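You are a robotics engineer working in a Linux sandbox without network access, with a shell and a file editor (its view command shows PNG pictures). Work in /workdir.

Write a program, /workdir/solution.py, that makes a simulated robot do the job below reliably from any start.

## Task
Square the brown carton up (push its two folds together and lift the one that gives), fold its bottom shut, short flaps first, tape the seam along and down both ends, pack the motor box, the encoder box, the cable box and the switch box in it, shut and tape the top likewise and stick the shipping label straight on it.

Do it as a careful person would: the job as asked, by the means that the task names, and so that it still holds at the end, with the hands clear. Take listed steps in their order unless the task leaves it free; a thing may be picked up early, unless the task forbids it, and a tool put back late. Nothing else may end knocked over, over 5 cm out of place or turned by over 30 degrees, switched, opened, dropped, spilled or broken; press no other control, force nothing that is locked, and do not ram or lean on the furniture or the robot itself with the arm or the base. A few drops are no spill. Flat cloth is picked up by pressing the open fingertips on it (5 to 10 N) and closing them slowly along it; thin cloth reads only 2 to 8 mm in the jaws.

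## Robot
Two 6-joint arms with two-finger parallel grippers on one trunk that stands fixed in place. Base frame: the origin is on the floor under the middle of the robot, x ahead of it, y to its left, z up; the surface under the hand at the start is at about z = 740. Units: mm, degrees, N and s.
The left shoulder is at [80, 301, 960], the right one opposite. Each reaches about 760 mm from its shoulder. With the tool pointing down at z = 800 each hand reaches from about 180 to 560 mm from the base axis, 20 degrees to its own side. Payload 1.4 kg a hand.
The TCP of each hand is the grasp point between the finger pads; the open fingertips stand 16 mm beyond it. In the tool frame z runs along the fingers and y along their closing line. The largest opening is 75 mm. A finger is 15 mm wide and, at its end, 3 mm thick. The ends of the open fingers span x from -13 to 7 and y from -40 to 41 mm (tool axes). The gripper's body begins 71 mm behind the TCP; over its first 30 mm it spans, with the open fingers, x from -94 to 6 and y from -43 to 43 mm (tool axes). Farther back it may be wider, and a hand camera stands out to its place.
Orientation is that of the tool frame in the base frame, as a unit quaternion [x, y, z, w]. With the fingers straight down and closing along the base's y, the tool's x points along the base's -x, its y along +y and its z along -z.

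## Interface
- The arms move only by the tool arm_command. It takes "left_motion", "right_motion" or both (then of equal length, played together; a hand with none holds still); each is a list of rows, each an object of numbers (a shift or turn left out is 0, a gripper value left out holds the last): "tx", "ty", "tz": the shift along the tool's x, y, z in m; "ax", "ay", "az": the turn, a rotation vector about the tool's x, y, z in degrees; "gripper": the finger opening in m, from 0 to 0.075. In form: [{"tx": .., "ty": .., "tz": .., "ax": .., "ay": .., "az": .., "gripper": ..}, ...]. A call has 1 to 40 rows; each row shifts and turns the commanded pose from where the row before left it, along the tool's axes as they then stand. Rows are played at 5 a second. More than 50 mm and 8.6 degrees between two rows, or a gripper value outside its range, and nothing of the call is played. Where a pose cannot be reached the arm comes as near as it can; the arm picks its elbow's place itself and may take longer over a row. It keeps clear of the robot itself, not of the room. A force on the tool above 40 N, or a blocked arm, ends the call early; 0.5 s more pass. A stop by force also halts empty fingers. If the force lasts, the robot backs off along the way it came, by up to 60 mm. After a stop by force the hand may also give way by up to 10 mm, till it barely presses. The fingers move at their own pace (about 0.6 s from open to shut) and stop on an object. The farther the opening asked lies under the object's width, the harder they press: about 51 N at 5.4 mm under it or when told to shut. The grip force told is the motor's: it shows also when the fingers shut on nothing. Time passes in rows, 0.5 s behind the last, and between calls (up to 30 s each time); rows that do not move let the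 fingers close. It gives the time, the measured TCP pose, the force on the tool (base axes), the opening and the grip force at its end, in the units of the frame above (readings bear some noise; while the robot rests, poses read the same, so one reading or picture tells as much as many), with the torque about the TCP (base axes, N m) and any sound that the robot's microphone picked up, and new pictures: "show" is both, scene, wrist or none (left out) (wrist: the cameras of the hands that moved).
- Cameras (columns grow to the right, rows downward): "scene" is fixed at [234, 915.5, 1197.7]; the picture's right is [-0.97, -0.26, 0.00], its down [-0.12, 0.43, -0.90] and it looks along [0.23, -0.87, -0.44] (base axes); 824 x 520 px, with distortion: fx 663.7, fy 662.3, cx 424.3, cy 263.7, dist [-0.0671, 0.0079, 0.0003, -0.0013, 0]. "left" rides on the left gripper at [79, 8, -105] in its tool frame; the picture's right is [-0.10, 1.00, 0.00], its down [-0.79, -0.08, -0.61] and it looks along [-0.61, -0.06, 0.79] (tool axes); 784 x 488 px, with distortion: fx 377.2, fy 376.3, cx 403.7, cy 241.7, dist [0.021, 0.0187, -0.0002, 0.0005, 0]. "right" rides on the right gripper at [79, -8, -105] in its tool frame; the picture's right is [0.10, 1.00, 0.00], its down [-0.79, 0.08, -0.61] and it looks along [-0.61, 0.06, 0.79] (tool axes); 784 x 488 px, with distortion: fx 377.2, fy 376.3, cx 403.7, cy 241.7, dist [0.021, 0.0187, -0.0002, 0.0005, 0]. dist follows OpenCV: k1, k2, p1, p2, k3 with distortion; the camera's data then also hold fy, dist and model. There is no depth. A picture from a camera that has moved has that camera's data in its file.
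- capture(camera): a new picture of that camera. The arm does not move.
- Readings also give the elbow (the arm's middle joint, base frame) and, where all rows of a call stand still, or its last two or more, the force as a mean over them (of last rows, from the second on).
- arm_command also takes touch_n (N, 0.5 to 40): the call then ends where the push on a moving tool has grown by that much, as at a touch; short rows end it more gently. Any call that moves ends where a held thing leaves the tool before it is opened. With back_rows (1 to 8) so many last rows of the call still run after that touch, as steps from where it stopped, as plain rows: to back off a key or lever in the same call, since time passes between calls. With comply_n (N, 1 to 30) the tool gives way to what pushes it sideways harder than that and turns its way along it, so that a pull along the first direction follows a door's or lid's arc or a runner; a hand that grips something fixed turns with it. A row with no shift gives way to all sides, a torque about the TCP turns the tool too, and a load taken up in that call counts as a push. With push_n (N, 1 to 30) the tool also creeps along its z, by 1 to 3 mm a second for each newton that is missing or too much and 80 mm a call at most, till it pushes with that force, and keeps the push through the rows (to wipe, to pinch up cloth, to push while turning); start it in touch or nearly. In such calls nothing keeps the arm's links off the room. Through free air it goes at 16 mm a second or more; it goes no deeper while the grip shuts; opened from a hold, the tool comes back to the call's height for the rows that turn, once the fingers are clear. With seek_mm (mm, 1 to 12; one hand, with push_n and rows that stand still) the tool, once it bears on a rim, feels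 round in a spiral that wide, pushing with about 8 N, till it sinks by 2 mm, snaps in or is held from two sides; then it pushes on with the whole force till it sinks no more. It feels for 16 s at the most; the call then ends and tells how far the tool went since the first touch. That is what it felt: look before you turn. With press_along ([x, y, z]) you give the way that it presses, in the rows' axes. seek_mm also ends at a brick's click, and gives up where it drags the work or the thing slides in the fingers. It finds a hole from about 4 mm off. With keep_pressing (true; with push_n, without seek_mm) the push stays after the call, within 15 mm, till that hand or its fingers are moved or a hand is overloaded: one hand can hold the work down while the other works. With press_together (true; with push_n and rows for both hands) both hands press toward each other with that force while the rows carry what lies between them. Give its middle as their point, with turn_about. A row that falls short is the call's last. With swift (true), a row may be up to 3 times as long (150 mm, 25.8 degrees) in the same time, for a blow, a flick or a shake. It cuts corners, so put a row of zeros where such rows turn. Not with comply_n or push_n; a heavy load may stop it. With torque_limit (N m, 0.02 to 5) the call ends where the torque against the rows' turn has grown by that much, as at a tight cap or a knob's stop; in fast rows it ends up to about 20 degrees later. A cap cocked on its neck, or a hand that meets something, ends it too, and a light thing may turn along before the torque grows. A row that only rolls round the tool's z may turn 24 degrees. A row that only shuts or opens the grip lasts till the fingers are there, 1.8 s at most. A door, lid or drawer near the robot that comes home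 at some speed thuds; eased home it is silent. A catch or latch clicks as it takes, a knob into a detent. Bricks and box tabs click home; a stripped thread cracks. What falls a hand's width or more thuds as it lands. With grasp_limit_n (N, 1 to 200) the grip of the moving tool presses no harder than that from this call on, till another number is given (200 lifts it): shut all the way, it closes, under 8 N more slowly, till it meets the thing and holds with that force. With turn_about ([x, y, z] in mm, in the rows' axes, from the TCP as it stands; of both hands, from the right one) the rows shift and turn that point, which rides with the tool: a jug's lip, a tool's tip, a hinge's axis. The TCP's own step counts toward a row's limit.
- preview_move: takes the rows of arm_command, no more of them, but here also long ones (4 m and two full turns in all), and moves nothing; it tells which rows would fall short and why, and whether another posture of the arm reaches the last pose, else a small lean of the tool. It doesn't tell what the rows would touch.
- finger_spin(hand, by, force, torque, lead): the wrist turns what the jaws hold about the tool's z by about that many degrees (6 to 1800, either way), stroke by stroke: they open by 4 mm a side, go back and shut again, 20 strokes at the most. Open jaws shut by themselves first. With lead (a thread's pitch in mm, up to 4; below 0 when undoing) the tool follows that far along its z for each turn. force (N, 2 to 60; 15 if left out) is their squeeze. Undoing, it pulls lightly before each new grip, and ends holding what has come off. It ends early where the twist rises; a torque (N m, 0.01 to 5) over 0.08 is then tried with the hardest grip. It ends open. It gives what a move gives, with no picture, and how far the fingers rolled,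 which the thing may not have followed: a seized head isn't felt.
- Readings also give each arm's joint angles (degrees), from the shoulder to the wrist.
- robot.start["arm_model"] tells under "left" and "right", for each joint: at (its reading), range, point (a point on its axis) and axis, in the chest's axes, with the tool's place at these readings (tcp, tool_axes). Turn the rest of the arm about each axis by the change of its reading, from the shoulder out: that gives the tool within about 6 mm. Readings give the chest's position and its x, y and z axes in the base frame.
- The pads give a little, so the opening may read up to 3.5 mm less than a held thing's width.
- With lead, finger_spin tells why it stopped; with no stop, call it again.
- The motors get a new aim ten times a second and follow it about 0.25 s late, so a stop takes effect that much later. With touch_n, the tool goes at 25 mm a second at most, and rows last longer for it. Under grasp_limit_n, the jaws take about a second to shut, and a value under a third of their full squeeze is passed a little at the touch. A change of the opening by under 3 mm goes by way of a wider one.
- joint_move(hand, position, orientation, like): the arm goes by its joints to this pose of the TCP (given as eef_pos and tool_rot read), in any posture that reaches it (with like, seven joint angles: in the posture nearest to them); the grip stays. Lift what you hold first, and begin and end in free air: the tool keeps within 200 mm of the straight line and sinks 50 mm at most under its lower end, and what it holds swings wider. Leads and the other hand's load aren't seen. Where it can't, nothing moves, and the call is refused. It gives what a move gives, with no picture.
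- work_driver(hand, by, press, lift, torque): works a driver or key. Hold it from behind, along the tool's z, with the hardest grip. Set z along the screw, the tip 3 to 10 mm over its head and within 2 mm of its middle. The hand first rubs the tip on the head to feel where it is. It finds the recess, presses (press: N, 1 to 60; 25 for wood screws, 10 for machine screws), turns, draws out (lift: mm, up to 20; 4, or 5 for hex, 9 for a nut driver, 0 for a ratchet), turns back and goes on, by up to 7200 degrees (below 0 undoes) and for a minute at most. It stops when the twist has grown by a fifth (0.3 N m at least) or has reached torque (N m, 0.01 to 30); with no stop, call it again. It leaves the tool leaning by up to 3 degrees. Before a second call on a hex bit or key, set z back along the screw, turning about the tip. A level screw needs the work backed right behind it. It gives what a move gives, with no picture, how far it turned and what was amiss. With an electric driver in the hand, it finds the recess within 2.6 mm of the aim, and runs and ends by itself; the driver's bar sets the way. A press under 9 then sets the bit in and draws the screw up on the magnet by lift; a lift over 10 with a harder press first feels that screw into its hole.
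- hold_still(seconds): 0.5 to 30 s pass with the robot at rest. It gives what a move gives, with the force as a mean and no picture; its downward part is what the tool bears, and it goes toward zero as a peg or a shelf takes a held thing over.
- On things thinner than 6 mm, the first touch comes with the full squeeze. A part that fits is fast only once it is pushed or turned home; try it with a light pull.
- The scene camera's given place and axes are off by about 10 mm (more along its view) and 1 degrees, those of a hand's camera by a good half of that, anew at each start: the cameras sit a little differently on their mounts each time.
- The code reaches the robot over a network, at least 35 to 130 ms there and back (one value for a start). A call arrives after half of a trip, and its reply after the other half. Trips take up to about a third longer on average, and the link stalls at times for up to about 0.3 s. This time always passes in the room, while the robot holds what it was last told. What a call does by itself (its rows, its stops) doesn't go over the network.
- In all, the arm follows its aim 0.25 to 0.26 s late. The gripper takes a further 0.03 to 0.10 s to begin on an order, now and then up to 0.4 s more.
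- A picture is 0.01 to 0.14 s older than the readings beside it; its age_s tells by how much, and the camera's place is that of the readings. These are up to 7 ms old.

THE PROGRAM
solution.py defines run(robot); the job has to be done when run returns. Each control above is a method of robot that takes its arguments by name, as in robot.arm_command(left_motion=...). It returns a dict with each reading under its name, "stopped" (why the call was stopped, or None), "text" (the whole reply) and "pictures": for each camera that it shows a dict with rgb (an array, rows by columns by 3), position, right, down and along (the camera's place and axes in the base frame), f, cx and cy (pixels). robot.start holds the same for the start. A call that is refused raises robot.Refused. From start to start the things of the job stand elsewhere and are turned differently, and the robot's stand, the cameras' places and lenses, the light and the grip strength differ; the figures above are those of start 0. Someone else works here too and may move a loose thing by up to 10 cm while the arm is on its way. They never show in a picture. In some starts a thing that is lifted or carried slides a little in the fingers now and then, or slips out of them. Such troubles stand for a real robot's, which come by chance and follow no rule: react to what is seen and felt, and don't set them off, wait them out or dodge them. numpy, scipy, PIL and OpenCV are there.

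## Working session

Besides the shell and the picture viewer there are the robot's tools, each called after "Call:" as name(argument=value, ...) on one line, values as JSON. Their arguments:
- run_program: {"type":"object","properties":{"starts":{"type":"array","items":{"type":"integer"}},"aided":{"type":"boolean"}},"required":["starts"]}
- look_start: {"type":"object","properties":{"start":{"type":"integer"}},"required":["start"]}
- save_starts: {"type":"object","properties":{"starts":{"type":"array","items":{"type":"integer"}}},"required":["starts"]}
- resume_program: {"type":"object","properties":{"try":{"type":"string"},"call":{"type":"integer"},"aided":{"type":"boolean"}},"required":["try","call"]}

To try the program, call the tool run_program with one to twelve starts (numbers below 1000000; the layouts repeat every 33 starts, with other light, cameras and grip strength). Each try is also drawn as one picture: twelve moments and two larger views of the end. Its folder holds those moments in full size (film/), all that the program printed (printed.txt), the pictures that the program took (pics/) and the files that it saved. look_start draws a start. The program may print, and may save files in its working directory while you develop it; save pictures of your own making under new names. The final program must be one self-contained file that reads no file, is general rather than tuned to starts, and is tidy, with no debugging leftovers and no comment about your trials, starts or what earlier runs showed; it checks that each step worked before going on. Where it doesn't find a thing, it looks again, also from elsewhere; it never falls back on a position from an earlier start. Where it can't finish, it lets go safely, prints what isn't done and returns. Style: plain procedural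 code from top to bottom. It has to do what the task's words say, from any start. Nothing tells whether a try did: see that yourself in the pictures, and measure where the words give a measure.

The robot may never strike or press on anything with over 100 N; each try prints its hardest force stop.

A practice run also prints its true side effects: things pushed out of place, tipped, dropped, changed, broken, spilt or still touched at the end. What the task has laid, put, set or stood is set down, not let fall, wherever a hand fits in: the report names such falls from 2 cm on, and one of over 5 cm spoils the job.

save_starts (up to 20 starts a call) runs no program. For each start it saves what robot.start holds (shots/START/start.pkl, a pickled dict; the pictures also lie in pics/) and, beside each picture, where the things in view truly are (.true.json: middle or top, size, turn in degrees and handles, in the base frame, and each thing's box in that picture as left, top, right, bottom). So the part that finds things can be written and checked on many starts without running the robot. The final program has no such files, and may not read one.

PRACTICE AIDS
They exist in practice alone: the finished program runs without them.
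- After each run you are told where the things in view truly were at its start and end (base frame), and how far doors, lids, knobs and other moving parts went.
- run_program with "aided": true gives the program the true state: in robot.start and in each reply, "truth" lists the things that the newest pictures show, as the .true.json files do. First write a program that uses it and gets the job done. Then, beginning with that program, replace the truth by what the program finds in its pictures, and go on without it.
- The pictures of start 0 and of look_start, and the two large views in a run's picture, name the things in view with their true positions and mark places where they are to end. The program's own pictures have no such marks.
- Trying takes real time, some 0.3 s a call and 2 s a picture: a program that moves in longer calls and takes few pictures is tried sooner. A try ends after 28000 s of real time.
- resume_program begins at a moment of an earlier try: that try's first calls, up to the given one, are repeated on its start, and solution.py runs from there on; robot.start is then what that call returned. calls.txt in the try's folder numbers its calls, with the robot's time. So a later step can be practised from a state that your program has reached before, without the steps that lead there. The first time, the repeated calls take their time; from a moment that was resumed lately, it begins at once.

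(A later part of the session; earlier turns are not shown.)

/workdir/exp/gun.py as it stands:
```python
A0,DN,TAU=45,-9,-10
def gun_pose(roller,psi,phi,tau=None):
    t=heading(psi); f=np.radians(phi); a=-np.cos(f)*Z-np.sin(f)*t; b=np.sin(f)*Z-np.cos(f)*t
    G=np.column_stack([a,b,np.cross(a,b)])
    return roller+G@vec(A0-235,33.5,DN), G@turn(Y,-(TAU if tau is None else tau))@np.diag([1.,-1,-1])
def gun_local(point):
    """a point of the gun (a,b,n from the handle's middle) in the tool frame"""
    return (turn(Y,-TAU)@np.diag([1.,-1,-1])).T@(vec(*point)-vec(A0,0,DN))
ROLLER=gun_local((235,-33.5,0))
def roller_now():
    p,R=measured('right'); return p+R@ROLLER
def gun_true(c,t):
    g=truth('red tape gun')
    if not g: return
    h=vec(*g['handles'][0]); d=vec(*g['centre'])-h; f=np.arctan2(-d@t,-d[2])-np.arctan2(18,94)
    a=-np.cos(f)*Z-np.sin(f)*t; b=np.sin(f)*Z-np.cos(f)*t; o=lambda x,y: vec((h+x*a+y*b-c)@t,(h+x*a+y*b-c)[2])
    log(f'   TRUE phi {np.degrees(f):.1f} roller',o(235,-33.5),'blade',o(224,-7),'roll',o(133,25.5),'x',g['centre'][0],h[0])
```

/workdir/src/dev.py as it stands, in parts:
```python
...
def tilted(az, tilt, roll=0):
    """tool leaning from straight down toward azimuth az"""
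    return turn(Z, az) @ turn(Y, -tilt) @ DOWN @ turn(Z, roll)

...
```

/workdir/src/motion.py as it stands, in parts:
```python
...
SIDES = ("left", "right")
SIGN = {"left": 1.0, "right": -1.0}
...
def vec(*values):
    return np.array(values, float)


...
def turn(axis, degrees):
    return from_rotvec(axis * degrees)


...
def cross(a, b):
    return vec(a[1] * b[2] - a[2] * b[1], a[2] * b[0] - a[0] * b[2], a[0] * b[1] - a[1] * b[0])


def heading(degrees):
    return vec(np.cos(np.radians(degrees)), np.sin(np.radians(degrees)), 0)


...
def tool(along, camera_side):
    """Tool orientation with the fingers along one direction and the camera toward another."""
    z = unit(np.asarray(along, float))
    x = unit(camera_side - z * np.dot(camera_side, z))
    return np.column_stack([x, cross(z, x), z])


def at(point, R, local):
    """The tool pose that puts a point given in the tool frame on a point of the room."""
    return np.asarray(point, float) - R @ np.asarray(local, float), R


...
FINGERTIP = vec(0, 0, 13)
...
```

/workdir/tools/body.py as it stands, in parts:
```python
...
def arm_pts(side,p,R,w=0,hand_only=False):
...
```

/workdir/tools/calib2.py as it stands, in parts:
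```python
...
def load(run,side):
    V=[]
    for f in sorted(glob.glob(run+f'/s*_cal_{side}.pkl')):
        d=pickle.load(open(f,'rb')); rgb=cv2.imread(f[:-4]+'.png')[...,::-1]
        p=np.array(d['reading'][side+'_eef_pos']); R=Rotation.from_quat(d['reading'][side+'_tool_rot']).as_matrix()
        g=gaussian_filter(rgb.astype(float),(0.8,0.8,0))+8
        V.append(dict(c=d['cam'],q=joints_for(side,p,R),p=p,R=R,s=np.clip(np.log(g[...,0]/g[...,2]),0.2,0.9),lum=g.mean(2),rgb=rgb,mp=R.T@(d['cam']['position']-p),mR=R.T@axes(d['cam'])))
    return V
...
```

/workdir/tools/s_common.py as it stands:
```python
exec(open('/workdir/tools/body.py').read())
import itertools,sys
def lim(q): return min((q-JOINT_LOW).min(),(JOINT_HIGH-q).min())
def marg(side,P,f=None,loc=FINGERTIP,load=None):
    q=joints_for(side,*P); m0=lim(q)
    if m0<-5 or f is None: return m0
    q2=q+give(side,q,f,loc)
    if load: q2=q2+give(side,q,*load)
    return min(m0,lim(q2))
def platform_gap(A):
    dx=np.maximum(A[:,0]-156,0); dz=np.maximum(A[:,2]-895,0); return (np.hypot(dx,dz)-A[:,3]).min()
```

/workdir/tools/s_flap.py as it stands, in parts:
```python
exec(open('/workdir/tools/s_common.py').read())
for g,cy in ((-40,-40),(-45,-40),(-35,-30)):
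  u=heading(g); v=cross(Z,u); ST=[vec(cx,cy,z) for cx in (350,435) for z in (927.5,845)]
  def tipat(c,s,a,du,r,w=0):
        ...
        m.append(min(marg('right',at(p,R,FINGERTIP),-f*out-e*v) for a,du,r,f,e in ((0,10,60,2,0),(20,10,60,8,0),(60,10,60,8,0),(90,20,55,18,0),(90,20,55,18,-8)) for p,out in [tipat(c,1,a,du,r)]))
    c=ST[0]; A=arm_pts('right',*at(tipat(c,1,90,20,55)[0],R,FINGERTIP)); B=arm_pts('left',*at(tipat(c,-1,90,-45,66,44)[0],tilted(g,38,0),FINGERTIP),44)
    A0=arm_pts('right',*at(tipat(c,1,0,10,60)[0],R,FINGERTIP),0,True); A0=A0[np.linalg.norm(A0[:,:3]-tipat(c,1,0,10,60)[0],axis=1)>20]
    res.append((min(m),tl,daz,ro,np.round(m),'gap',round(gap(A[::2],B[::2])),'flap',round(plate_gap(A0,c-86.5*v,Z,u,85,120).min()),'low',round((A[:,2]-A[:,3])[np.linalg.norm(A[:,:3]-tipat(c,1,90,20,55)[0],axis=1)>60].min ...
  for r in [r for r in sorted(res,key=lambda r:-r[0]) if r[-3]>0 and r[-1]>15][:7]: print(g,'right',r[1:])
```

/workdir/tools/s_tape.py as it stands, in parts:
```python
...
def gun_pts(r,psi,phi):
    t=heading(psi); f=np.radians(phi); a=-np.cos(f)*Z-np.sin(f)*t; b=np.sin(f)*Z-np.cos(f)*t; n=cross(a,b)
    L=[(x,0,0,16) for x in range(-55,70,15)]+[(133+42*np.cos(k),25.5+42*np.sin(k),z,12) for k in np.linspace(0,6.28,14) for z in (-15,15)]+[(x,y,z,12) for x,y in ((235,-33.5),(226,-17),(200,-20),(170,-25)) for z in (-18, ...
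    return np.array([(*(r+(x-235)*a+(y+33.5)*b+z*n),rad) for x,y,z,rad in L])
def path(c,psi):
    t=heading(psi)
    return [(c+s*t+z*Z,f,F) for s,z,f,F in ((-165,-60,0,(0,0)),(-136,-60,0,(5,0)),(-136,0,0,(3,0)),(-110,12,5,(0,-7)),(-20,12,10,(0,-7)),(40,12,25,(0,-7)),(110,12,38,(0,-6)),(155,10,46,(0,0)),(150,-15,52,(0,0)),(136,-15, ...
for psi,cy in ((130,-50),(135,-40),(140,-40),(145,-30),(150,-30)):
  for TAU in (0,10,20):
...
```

```bash
cd /workdir
python3 - <<'E'
s=open('/workdir/tools/s_flap.py').read()
s=s.replace("((-40,-40),(-45,-40),(-35,-30))","((-40,-45),)").replace("(350,435)","(380,435)").replace("if r[-3]>0 and r[-1]>15][:7]","if r[-3]>-3 and r[-1]>5][:12]").replace(",axis=1)>20]",",axis=1)>35]")
open('/workdir/tools/s_flap.py','w').write(s)
E
python3 tools/s_flap.py | grep right
cat > tools/s_hold.py <<'E'
src=open('/workdir/tools/s_tape.py').read(); exec(src[:src.index('for psi,cy')])
psi=140; TAU=12; t=heading(psi); v=cross(t,Z)
def sweep(c):
    W=path(c,psi)[4:]; W=W+[((a[0]+b[0])/2,(a[1]+b[1])/2,0) for a,b in zip(W,W[1:])]
    B=np.concatenate([np.r_[arm_pts('right',*gun_pose(r,psi,f),22)[::2],gun_pts(r,psi,f)] for r,f,F in W])
    return [(cKDTree(B[B[:,3]==r,:3]),r) for r in np.unique(B[:,3])]
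CS=[vec(cx,-45,z) for cx in (380,435) for z in (930,848)]; TR=[sweep(c) for c in CS]
res=[]
for s,az,tl,ro in itertools.product((0,30,60),(-130,-110,-90,-70),(40,50,58),(-90,-60,-30,0,60,90)):
    R=tilted(az,tl,ro); G=[];M=[]
    for c,trees in zip(CS,TR):
        P=at(c+s*t+66*v,R,FINGERTIP); M.append(marg('left',P,-14*Z))
        if M[-1]<3: break
        A=arm_pts('left',*P,0); A=np.r_[A[:-120:5],A[-120:]]
        G.append(min((T.query(A[:,:3])[0]-A[:,3]-r).min() for T,r in trees))
    else:
        near=(abs((A[:,:3]-c)@v)<95)&(abs((A[:,:3]-c)@t)<130)&(np.linalg.norm(A[:,:3]-P[0],axis=1)>40)
        low=(A[:,2]-A[:,3])[near].min()-c[2] if near.any() else 99
        res.append((min(min(G),2*min(M)),s,az,tl,ro,np.round(G),np.round(M),round(low)))
for r in sorted(res,key=lambda r:-r[0])[:12]: print(r[1:])
E
python3 tools/s_hold.py
cat > tools/s_carry.py <<'E'
exec(open('/workdir/tools/s_common.py').read())
for side in SIDES:
  for name,zs in (('all',(880,800)),):
    res=[]
    for al,be,ro in itertools.product((35,45,55,60),(20,40,60,80,100,120),(0,90,180,-90)):
        m=[];fl=[];lo=[]
        for cx,z in itertools.product((380,435),zs):
            mm=[]
            for g,cy in ((-90,0),(-65,-22),(-40,-45)):
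                u=heading(g); n=u*SIGN[side]; zt=n*np.cos(np.radians(al))+np.sin(np.radians(al))*(np.cos(np.radians(be))*cross(Z,u)-np.sin(np.radians(be))*Z)
                p=vec(cx,cy,z+20)-128*n; P=at(p,tool(zt,n)@turn(Z,ro),FINGERTIP); mm.append(marg(side,P,6*n))
                if z==800 and cx==380 and g!=-65:
                    A=arm_pts(side,*P,0); far=np.linalg.norm(A[:,:3]-p,axis=1)>35
                    fl.append((-(A[far,:3]-p)@n-A[far,3]).min() if g==-90 else 99); lo.append((A[:,2]-A[:,3]).min())
            m.append(min(mm))
        res.append((min(m),al,be,ro,np.round(m),round(min(fl)),round(min(lo))))
    for r in [r for r in sorted(res,key=lambda r:-r[0]) if r[-2]>-2 and r[-1]>795][:6]: print(side,r[1:])
E
python3 tools/s_carry.py
cat > tools/s_gun.py <<'E'
exec(open('/workdir/tools/s_common.py').read())
for tau in (10,15):
  for yaw in (35,45,55,65,75,90):
    o=[]
    for cx,cy in ((330,-340),(380,-340),(450,-340),(520,-340),(330,-420),(380,-420),(450,-420),(520,-420)):
        a=heading(yaw); G=np.column_stack([a,cross(Z,a),Z]); R=G@turn(Y,-tau)@np.diag([1.,-1,-1]); p=vec(cx,cy,769)+G@vec(45-94,-18,-9)
        o.append(min(marg('right',(p+dz*Z,R)) for dz in (0,120)))
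    print(tau,yaw,np.round(o))
E
python3 tools/s_gun.py; python3 - <<'E'
import json,glob
for i in range(33):
    for f in glob.glob(f'/workdir/shots/{i}/pics/*.true.json'):
        t=[t for t in json.load(open(f))['things'] if 'tape' in t['name']]
        if t: print(i,t[0]['centre'][:2],t[0]['yaw'],end='; '); break
E
```

```text
(60, -90, 58, -90, array([34., 34., 34., 34.]), array([33., 33., 33., 33.]), 43)
(30, -90, 58, -90, array([33., 33., 33., 33.]), array([34., 34., 33., 33.]), 43)
(60, -90, 58, -60, array([37., 37., 32., 37.]), array([34., 34., 33., 33.]), 38)
(60, -90, 58, -30, array([37., 37., 32., 37.]), array([35., 35., 34., 34.]), 30)
(60, -90, 50, -90, array([34., 34., 31., 34.]), array([41., 41., 41., 41.]), 47)
(60, -90, 58, 0, array([31., 31., 31., 31.]), array([36., 36., 35., 35.]), 23)
(60, -70, 58, -30, array([34., 34., 30., 34.]), array([44., 37., 47., 47.]), 27)
(30, -90, 50, -90, array([33., 33., 29., 30.]), array([42., 42., 41., 41.]), 47)
(0, -90, 58, -90, array([33., 33., 31., 29.]), array([35., 35., 34., 34.]), 43)
(60, -110, 58, 0, array([31., 31., 28., 29.]), array([26., 29., 14., 24.]), 50)
(30, -90, 58, -60, array([36., 36., 28., 31.]), array([35., 35., 34., 34.]), 38)
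(30, -70, 58, -30, array([35., 35., 27., 35.]), array([51., 43., 48., 48.]), 27)
left (55, 80, 90, array([24., 24., 32., 32.]), 4, 817)
left (60, 80, 90, array([23., 23., 31., 31.]), 3, 817)
left (60, 60, 90, array([21., 21., 31., 31.]), 3, 815)
left (55, 60, 90, array([24., 19., 34., 30.]), 4, 815)
left (55, 100, 90, array([23., 23., 17., 29.]), 4, 816)
left (45, 80, 90, array([25., 15., 32., 24.]), 7, 817)
right (60, 40, -90, array([27., 19., 25., 29.]), 3, 796)
right (60, 60, -90, array([  9.,  25., -14.,   5.]), 3, 815)
right (55, 60, -90, array([ -0.,  16., -27., -12.]), 4, 815)
right (60, 80, 90, array([-43., -43., -45., -45.]), 3, 816)
right (60, 60, 90, array([-42., -42., -46., -46.]), 3, 812)
right (55, 80, 90, array([-44., -44., -47., -47.]), 4, 816)
10 35 [ 7.  1. -5. -9. 21. 14.  7.  1.]
10 45 [18. 12.  6.  2. 31. 24. 17. 12.]
10 55 [28. 22. 17. 13. 34. 33. 27. 19.]
10 65 [36. 32. 27. 22. 31. 29. 23. 11.]
10 75 [34. 32. 26. 15. 29. 26. 18. -1.]
10 90 [ 30.  27.  19.  -0.  24.  20.   9. -23.]
15 35 [10.  3. -3. -8. 24. 17.  9.  3.]
15 45 [21. 14.  8.  4. 34. 27. 19. 14.]
15 55 [31. 25. 19. 15. 34. 33. 29. 21.]
15 65 [36. 34. 29. 23. 30. 28. 23. 12.]
15 75 [33. 31. 26. 15. 26. 23. 16. -6.]
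15 90 [ 28.  25.  16.  -7.  21.  16.   5. -29.]
10 [399.0, -253.0] 13.0; 23 [430.0, -420.0] 13.0; 27 [404.0, -392.0] 5.0; 
```

```bash
cd /workdir; sed -i "s|A=arm_pts('right',\*at(tipat(c,1,90,20,55)\[0\],R,FINGERTIP));|A=arm_pts('right',*at(tipat(c,1,90,20,55)[0],R,FINGERTIP),0,True);|" tools/s_flap.py; python3 tools/s_flap.py | grep right
cat > tools/s_pack.py <<'E'
exec(open('/workdir/tools/s_common.py').read())
import json,glob
# picking: best margins over tilt for each box
bad=0
for i in range(33):
    T={}
    for f in glob.glob(f'/workdir/shots/{i}/pics/*.true.json'):
        for t in json.load(open(f))['things']: T[t['name']]=t
    s=f'{i:2d}'
    for n in ('motor box','encoder box','cable box','switch box'):
        t=T.get(n)
        if not t: s+=' |        ?       '; continue
        c=vec(*t['centre']); r=[]
        for side in SIDES:
            r.append(max((min(marg(side,(c+dz*Z,tool(-Z,heading(t['yaw']+fl))@turn(Y,tl))) for dz in (5,50))-abs(tl)*0.5,tl) for fl in (0,180) for tl in (0,-10,10,-20,20,-30,30)))
        s+=f" |{c[0]:4.0f},{c[1]:4.0f} {max(r)[0]:3.0f} {'LR'[r[1]>r[0]]}{max(r)[1]:3d}"
    t=T.get('shipping label')
    if t: s+=f"  label {t['centre'][:2]} {t['yaw']}"
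    print(s)
E
python3 tools/s_pack.py
```

```text
-40 right (35, 90, 0, array([44., 44., 44., 54.]), 'gap', 4, 'flap', 8, 'low', 36)
-40 right (35, 90, 45, array([45., 44., 44., 55.]), 'gap', 38, 'flap', -1, 'low', 43)
-40 right (35, 60, 0, array([45., 43., 47., 53.]), 'gap', 4, 'flap', 7, 'low', 36)
-40 right (42, 105, 45, array([46., 43., 45., 55.]), 'gap', 54, 'flap', 1, 'low', 26)
-40 right (35, 60, -45, array([45., 43., 48., 51.]), 'gap', -16, 'flap', 3, 'low', 43)
-40 right (35, 75, 0, array([46., 43., 47., 52.]), 'gap', 3, 'flap', 7, 'low', 36)
-40 right (30, 60, -90, array([41., 42., 44., 45.]), 'gap', -16, 'flap', -1, 'low', 29)
-40 right (30, 75, -45, array([41., 45., 42., 54.]), 'gap', -12, 'flap', 0, 'low', 47)
-40 right (30, 75, 45, array([41., 45., 41., 56.]), 'gap', 23, 'flap', -1, 'low', 47)
-40 right (42, 105, 0, array([47., 41., 46., 52.]), 'gap', 6, 'flap', 8, 'low', 18)
-40 right (30, 60, 45, array([40., 44., 42., 54.]), 'gap', 13, 'flap', 2, 'low', 47)
-40 right (30, 90, 90, array([40., 43., 40., 54.]), 'gap', 35, 'flap', 5, 'low', 29)Traceback (most recent call last):
  File "/workdir/tools/s_pack.py", line 16, in <module>
    s+=f" |{c[0]:4.0f},{c[1]:4.0f} {max(r)[0]:3.0f} {'LR'[r[1]>r[0]]}{max(r)[1]:3d}"
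                                                     ~~~~^^^^^^^^^^^
TypeError: string indices must be integers, not 'numpy.bool'
```

```bash
cd /workdir; sed -i 's/\[r\[1\]>r\[0\]\]/[int(r[1]>r[0])]/' tools/s_pack.py; python3 tools/s_pack.py
```

```text
 0 | 312, 371  44 L  0 | 396, 385  46 L-10 | 511, 357  54 L-30 | 596, 461  35 L-30  label [706.0, -357.0] -86.0
 1 | 211, 176  54 R-30 | 404, 232  40 L  0 | 517, 330  39 L-30 | 523, 217  29 L-30  label [656.0, -417.0] -118.0
 2 | 361, 415  49 L-10 | 488, 348  52 L-20 | 537, 467  49 L-30 | 664,   4 -40 L 30  label [697.0, -267.0] -120.0
 3 | 420, 379  42 L  0 | 419, 265  49 L-10 | 520, 133  45 L-30 | 588, 311  48 L-30  label [641.0, -358.0] -79.0
 4 | 492, 329  44 L-30 | 512, 459  25 L-20 | 634, 184 -36 L 20 | 625, 440  -7 L-30  label [625.0, -335.0] -90.0
 5 | 368, 275  42 L 10 | 567, 377  49 L-30 | 331, 159  48 L  0 | 465, 256  38 L-10  label [674.0, -455.0] -65.0
 6 | 495, 327  34 L  0 | 765, 400 -51 L 30 | 651, 413 -23 L 10 | 602, 273  41 L-30  label [795.0, -330.0] -52.0
 7 | 347, 329  50 L  0 | 543,  27  32 L-30 | 538, 203  57 L-30 | 523, 314  28 L  0  label [580.0, -300.0] -120.0
 8 | 316, 315  46 L  0 | 464, 268  54 L-20 | 639,  77 -54 R 30 | 702, 307 -41 L-30  label [625.0, -385.0] -90.0
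 9 | 288, 292  32 L  0 | 528, 293  57 L-30 | 389, 352  48 L  0 | 692, 279 -33 L-30  label [726.0, -396.0] -63.0
10 | 336, 328  49 L  0 | 614, 541   1 L-30 | 475, 400  53 L-20 | 581, 364  45 L-30  label [669.0, -229.0] -118.0
11 | 372, 340  47 L-10 | 679, 442 -35 L-30 | 646, 346  16 L-30 | 500, 509  52 L-30  label [625.0, -285.0] -90.0
12 | 233, 270  29 L 20 | 346, 307  50 L  0 | 630, 293  10 L-30 | 477, 247  52 L-20  label [593.0, -336.0] -89.0
13 | 383, 212  47 L-10 | 717, 323 -55 L-30 | 593, 239  44 L-30 | 693,  21 -61 L 20  label [675.0, -435.0] -90.0
14 | 308, 253  42 L  0 | 468, 280  39 L  0 | 578, 389  19 L-30 | 552, 245  24 L  0  label [700.0, -355.0] -90.0
15 | 267, 330  28 L  0 | 370, 295  45 L  0 | 698, 312 -38 L-30 | 468, 389  49 L-30  label [689.0, -316.0] -117.0
16 | 394, 357  51 L-10 | 650, 477 -67 L 10 | 638, 320  24 L-30 | 751, 454 -158 L  0  label [661.0, -305.0] -95.0
17 | 288, 220  43 L  0 | 421, 314  45 L-20 | 481,  41  53 L-30 | 537, 201  25 L  0  label [546.0, -375.0] -71.0
18 | 443, 234  51 L-20 | 590, 137  37 L-30 | 601, 227  41 L-30 | 641, 449 -19 L 10  label [660.0, -328.0] -120.0
19 | 221, 200  35 L 10 | 467, 249  37 L  0 | 523, 363  57 L-30 | 254, 326  29 L 20  label [628.0, -349.0] -78.0
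20 | 364, 247  49 L  0 | 668, 386 -17 L 30 | 640, 262  22 L-30 | 460, 190  50 L-20  label [739.0, -400.0] -112.0
21 | 305, 279  45 L  0 | 437, 309  42 L-10 | 525, 335  30 L  0 | 614, 353  33 L-30  label [629.0, -348.0] -78.0
22 | 447, 255  35 L  0 | 636, 341  -5 L 20 | 677, 220 -27 L-30 | 574, 216  18 L-30  label [738.0, -399.0] -62.0
23 | 296, 283  42 L  0 | 436, 169  54 L-20 | 413, 280  48 L-10 | 576, 335  16 L  0  label [659.0, -389.0] -107.0
24 | 212, 380  31 L 10 | 316, 383  43 L  0 | 473, 391  38 L-20 | 585, 413  22 L-30  label [627.0, -343.0] -68.0
25 | 238, 343  32 L 20 | 538, 250  54 L-30 | 634, 367  23 L-30 | 368, 314  47 L  0  label [641.0, -307.0] -121.0
26 | 414, 311  50 L-10 | 575, 245  44 L-30 | 546, 373  28 L-30 | 695, 242 -67 L 30  label [677.0, -350.0] -103.0
27 | 329, 257  44 L  0 | 633, 169  -4 L-30 | 520, 209  32 L-30 | 624, -67  -6 R-30  label [638.0, -391.0] -111.0
28 | 474, 350  53 L-20 | 229, 172  40 L 10 | 588, 158  31 L-30 | 333, 211  50 L  0  label [575.0, -435.0] -90.0
29 | 341, 247  49 L  0 | 587, 318   9 L  0 | 454, 167  49 L-20 | 495, 345  33 L-10  label [561.0, -380.0] -84.0
30 | 317, 227  46 L  0 | 667, 184 -22 L-30 | 475, 273  54 L-20 | 616, 336 -23 L  0  label [703.0, -403.0] -102.0
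31 | 309, 309  46 L  0 | 419, 353  44 L  0 | 486, 250  36 L  0 | 541, 119  48 L-30  label [584.0, -429.0] -58.0
32 | 305, 281  44 L  0 | 636, 195 -13 L 10 | 482, 326  36 L  0 | 610, 419 -25 L  0  label [625.0, -335.0] -90.0
```

```bash
cd /workdir
for r in 018 019; do cut -c1-190 runs/${r}_start4/log.txt | grep -v '^snap' | grep -v array; done; head -12 runs/017_start4/log.txt | cut -c1-190;  grep -h -B1 -A14 'def run' exp/e6.py
```

```text
#1 t=2.6 rt=4  L[418.9 243.  842.8] e[-1.1  0.9  1.3] F[2.8 0.7 0. ] w0.0 R[ 420.3 -199.   847.3] e[0.3 2.2 4.4] F[-3.  -1.   0.5] w0.0 
#2 t=3.6 rt=6  L[419.4 244.2 763.2] e[-0.6  2.1  1.8] F[ 1.  -0.3  1.5] w0.0 R[ 419.7 -199.   766.1] e[-0.3  2.1  3.2] F[0.7 0.2 2.5] w0.0 
#3 t=4.7 rt=8  L[418.3 243.5 752.2] e[-1.7  1.4  4.7] F[-2.3 -0.3  1.8] w0.0 R[ 420.7 -200.3  753.1] e[0.7 0.8 4.2] F[-3.  -0.9  0.2] w0.0 
#4 t=6.1 rt=10  L[419.1 232.  752.3] e[1.1 8.9 0.4] F[1.7 2.  1.7] w0.0 R[ 420.4 -186.4  754.8] e[-2.  -9.7  0.6] F[ 2.3 -2.3 -0.9] w0.0 
#5 t=7.0 rt=14  L[418.7 231.3 752.8] e[ 2.3 20.2 -3.5] F[-2.3  4.7  1.3] w0.0 R[ 419.7 -185.6  754.2] e[ -4.3 -23.9  -2.8] F[-0.1 -5.5 -0.7] w0.0 
#6 t=8.2 rt=17  L[419.  230.6 752.7] e[ 2.6 19.6 -3.5] F[-1.3  5.3  1.4] w0.0 R[ 418.9 -185.7  767. ] e[ -4.8 -23.9  -8. ] F[-3.2 -6.1  0.7] w0.0 
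#7 t=9.2 rt=19  L[418.5 230.  752.9] e[ 4.  30.7 -8. ] F[-3.4  8.2  0.6] w0.0 R[ 420.  -184.5  770.6] e[ -4.9 -37.6  -7.8] F[ 0.9 -9.  -1.6] w0.0 
   TRUE c[430.0, 104.0, 746.0] yaw-90.0 tilt2 lewa=2.0 riwa=2.0
#9 t=10.2 rt=23  L[418.  229.3 753. ] e[  5.6  41.5 -13. ] F[-2.  10.3  0.8] w0.0 R[ 419.8 -183.2  770.8] e[ -5.8 -51.1 -11.5] F[ -1.4 -12.7   0.4] w0.0 
   TRUE c[430.0, 104.0, 747.0] yaw-90.0 tilt2 lewa=2.0 riwa=2.0
#11 t=11.2 rt=27  L[419.1 228.2 753.7] e[  8.8  51.6 -17.6] F[ 0.  15.3  0.7] w0.0 R[ 419.5 -182.2  770.3] e[ -6.2 -64.7 -16.6] F[ -0.5 -14.9   1. ] w0.0 
   TRUE c[430.0, 104.0, 746.0] yaw-90.0 tilt2 lewa=2.0 riwa=2.0
#13 t=12.3 rt=30  L[419.3 227.2 753.8] e[ 11.5  61.5 -23.3] F[ 0.5 17.3 -0.4] w0.0 R[ 419.2 -181.4  770.4] e[ -6.3 -78.2 -21.6] F[  3.  -16.4   0.3] w0.0 
   TRUE c[430.0, 104.0, 742.0] yaw-90.0 tilt0 lewa=7.1 riwa=7.1
#15 t=13.5 rt=35  L[418.1 226.8 754. ] e[ 12.9  71.6 -29.1] F[-4.3 16.9  2.2] w0.0 R[ 419.6 -181.   771.2] e[ -5.2 -91.9 -26.5] F[ -0.3 -19.3   0.1] w0.0 
   TRUE c[430.0, 104.0, 742.0] yaw-90.0 tilt0 lewa=7.3 riwa=7.3
#17 t=14.7 rt=38  L[418.  225.7 754.1] e[ 15.5  80.7 -35.3] F[-3.6 20.6  1.8] w0.0 R[ 418.9 -179.9  771.6] e[  -4.6 -104.5  -32.3] F[  2.  -21.6   1.2] w0.0 
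   TRUE c[430.0, 104.0, 742.0] yaw-90.0 tilt0 lewa=7.5 riwa=7.5
#19 t=15.7 rt=42  L[418.6 224.8 754.7] e[ 19.   89.5 -41.2] F[-0.6 24.6  0.8] w0.0 R[ 418.3 -178.6  774.2] e[  -3.5 -116.7  -36.3] F[  2.3 -24.1   1.7] w0.0 
   TRUE c[430.0, 104.0, 742.0] yaw-90.0 tilt0 lewa=8.2 riwa=8.3
#21 t=17.0 rt=46  L[417.8 224.8 754.9] e[ 21.2  98.9 -47.9] F[-0.3 26.  -1. ] w0.0 R[ 419.3 -177.9  775.9] e[  -0.3 -129.   -41.8] F[ -6.  -27.8   2.4] w0.0 
   TRUE c[430.0, 104.0, 742.0] yaw-90.0 tilt0 lewa=9.0 riwa=9.0
resumed /workdir/runs/018_start4/states.pkl 13
#14 t=14.3 rt=4  L[418.7 230.9 753.8] e[ 0.2 14.8 -5. ] F[-1.3  3.2  0. ] w0.0 R[ 421.1 -181.6  813.5] e[ -0.8 -23.8  -7.1] F[ 1.6 -3.9  0. ] w0.0 
   TRUE c[430.0, 104.0, 756.0] yaw-90.0 tilt7 lewa=5.8 riwa=5.8
#16 t=16.4 rt=9  L[424.1 209.2 753.4] e[  3.5  38.6 -10.4] F[ 0.2 11.1  1.4] w0.0 R[ 417.4 -184.3  881.9] e[ -2.9 -29.7  -6.6] F[-0.3 -6.3  1.5] w0.0 
   TRUE c[431.0, 89.0, 776.0] yaw-91.0 tilt17 lewa=5.6 riwa=5.6
#18 t=18.4 rt=13  L[422.6 149.8 760.4] e[ 0.8 25.4 -5. ] F[-0.5  0.9 -0.6] w0.0 R[ 413.6 -126.4  907.9] e[ -6.9 -24.   -1. ] F[-2.3 -2.8  1.1] w0.0 
   TRUE c[427.0, 17.0, 746.0] yaw-92.0 tilt2 lewa=86.6 riwa=86.6
#20 t=22.1 rt=23  L[426.8  25.7 955.2] e[ 6.8 55.1 -1. ] F[-5.5 15.8  3.8] w0.0 
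   TRUE c[433.0, -45.0, 842.0] yaw-93.0 tilt57 lewa=135.0 riwa=135.0
resumed /workdir/runs/016_start4/states.pkl 7
#8 t=10.9 rt=3  L[422.4 234.2 752.4] e[ 2.4 21.2  2.6] F[-0.3  7.3  5.2] w0.0 R[ 415.9 -146.6  774.7] e[ -1.1 -20.5  -4.4] F[-4.  -5.1 -0.6] w75.1 
snap s01_s30_scene call 9
   TRUE c[430.0, 108.0, 742.0] yaw-90.0 tilt0 lewa=2.0 riwa=2.0
#10 t=12.0 rt=7  L[423.8 211.3 752.5] e[3.8 6.3 2.7] F[-0.2  0.6  0.3] w0.0 R[ 414.6 -119.9  782.5] e[-2.4 -4.8 -3.6] F[ 0.5  1.2 -0.7] w75.1 
snap s02_s40_scene call 11
   TRUE c[431.0, 83.0, 742.0] yaw-90.0 tilt0 lewa=2.0 riwa=2.0
#12 t=13.0 rt=11  L[423.8 211.  752.7] e[3.8 6.  2.8] F[-0.1  0.6  0.9] w0.0 R[ 415.9 -119.   793.6] e[-1.1 -3.9 -4.5] F[-0.4  0.2 -1.2] w75.1 
snap s03_s40_scene call 13
   TRUE c[430.0, 83.0, 742.0] yaw-90.0 tilt0 lewa=2.0 riwa=2.0
#14 t=14.1 rt=15  L[423.5 208.5 752.3] e[ 3.5 11.5  2.4] F[1.2 2.2 2.3] w0.0 R[ 416.9 -108.3  799.4] e[-0.1 -4.2 -4.7] F[ 0.  -1.  -1.3] w75.1 
snap s04_s50_scene call 15
def run(robot):
    dev_resume(robot)
    RR = side_tilt(20); x = 432; FT=(-3,-37.5,16)
    def P(th, dz=0):
        t=np.radians(th)
        return at((x,-8-170*np.cos(t), 740+170*np.sin(t)-15+dz),RR,FT)
    move(right=P(100,-18), speed=50)
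    p,R=aim('left')
    move(left=[(p+vec(0,40,70),R),(vec(350,420,950),DOWN)])
    snap('scene',tag='100'); logtruth()
    last=100
    for th in (120,135,150):
        move(right=[P(a,-18) for a in range(last+5,th+1,5)], speed=80); last=th
        snap('scene',tag=f'a{th}'); logtruth()
    move(right=[P(a,-18+(150-a)*1.0) for a in range(145,79,-5)], speed=80)
```

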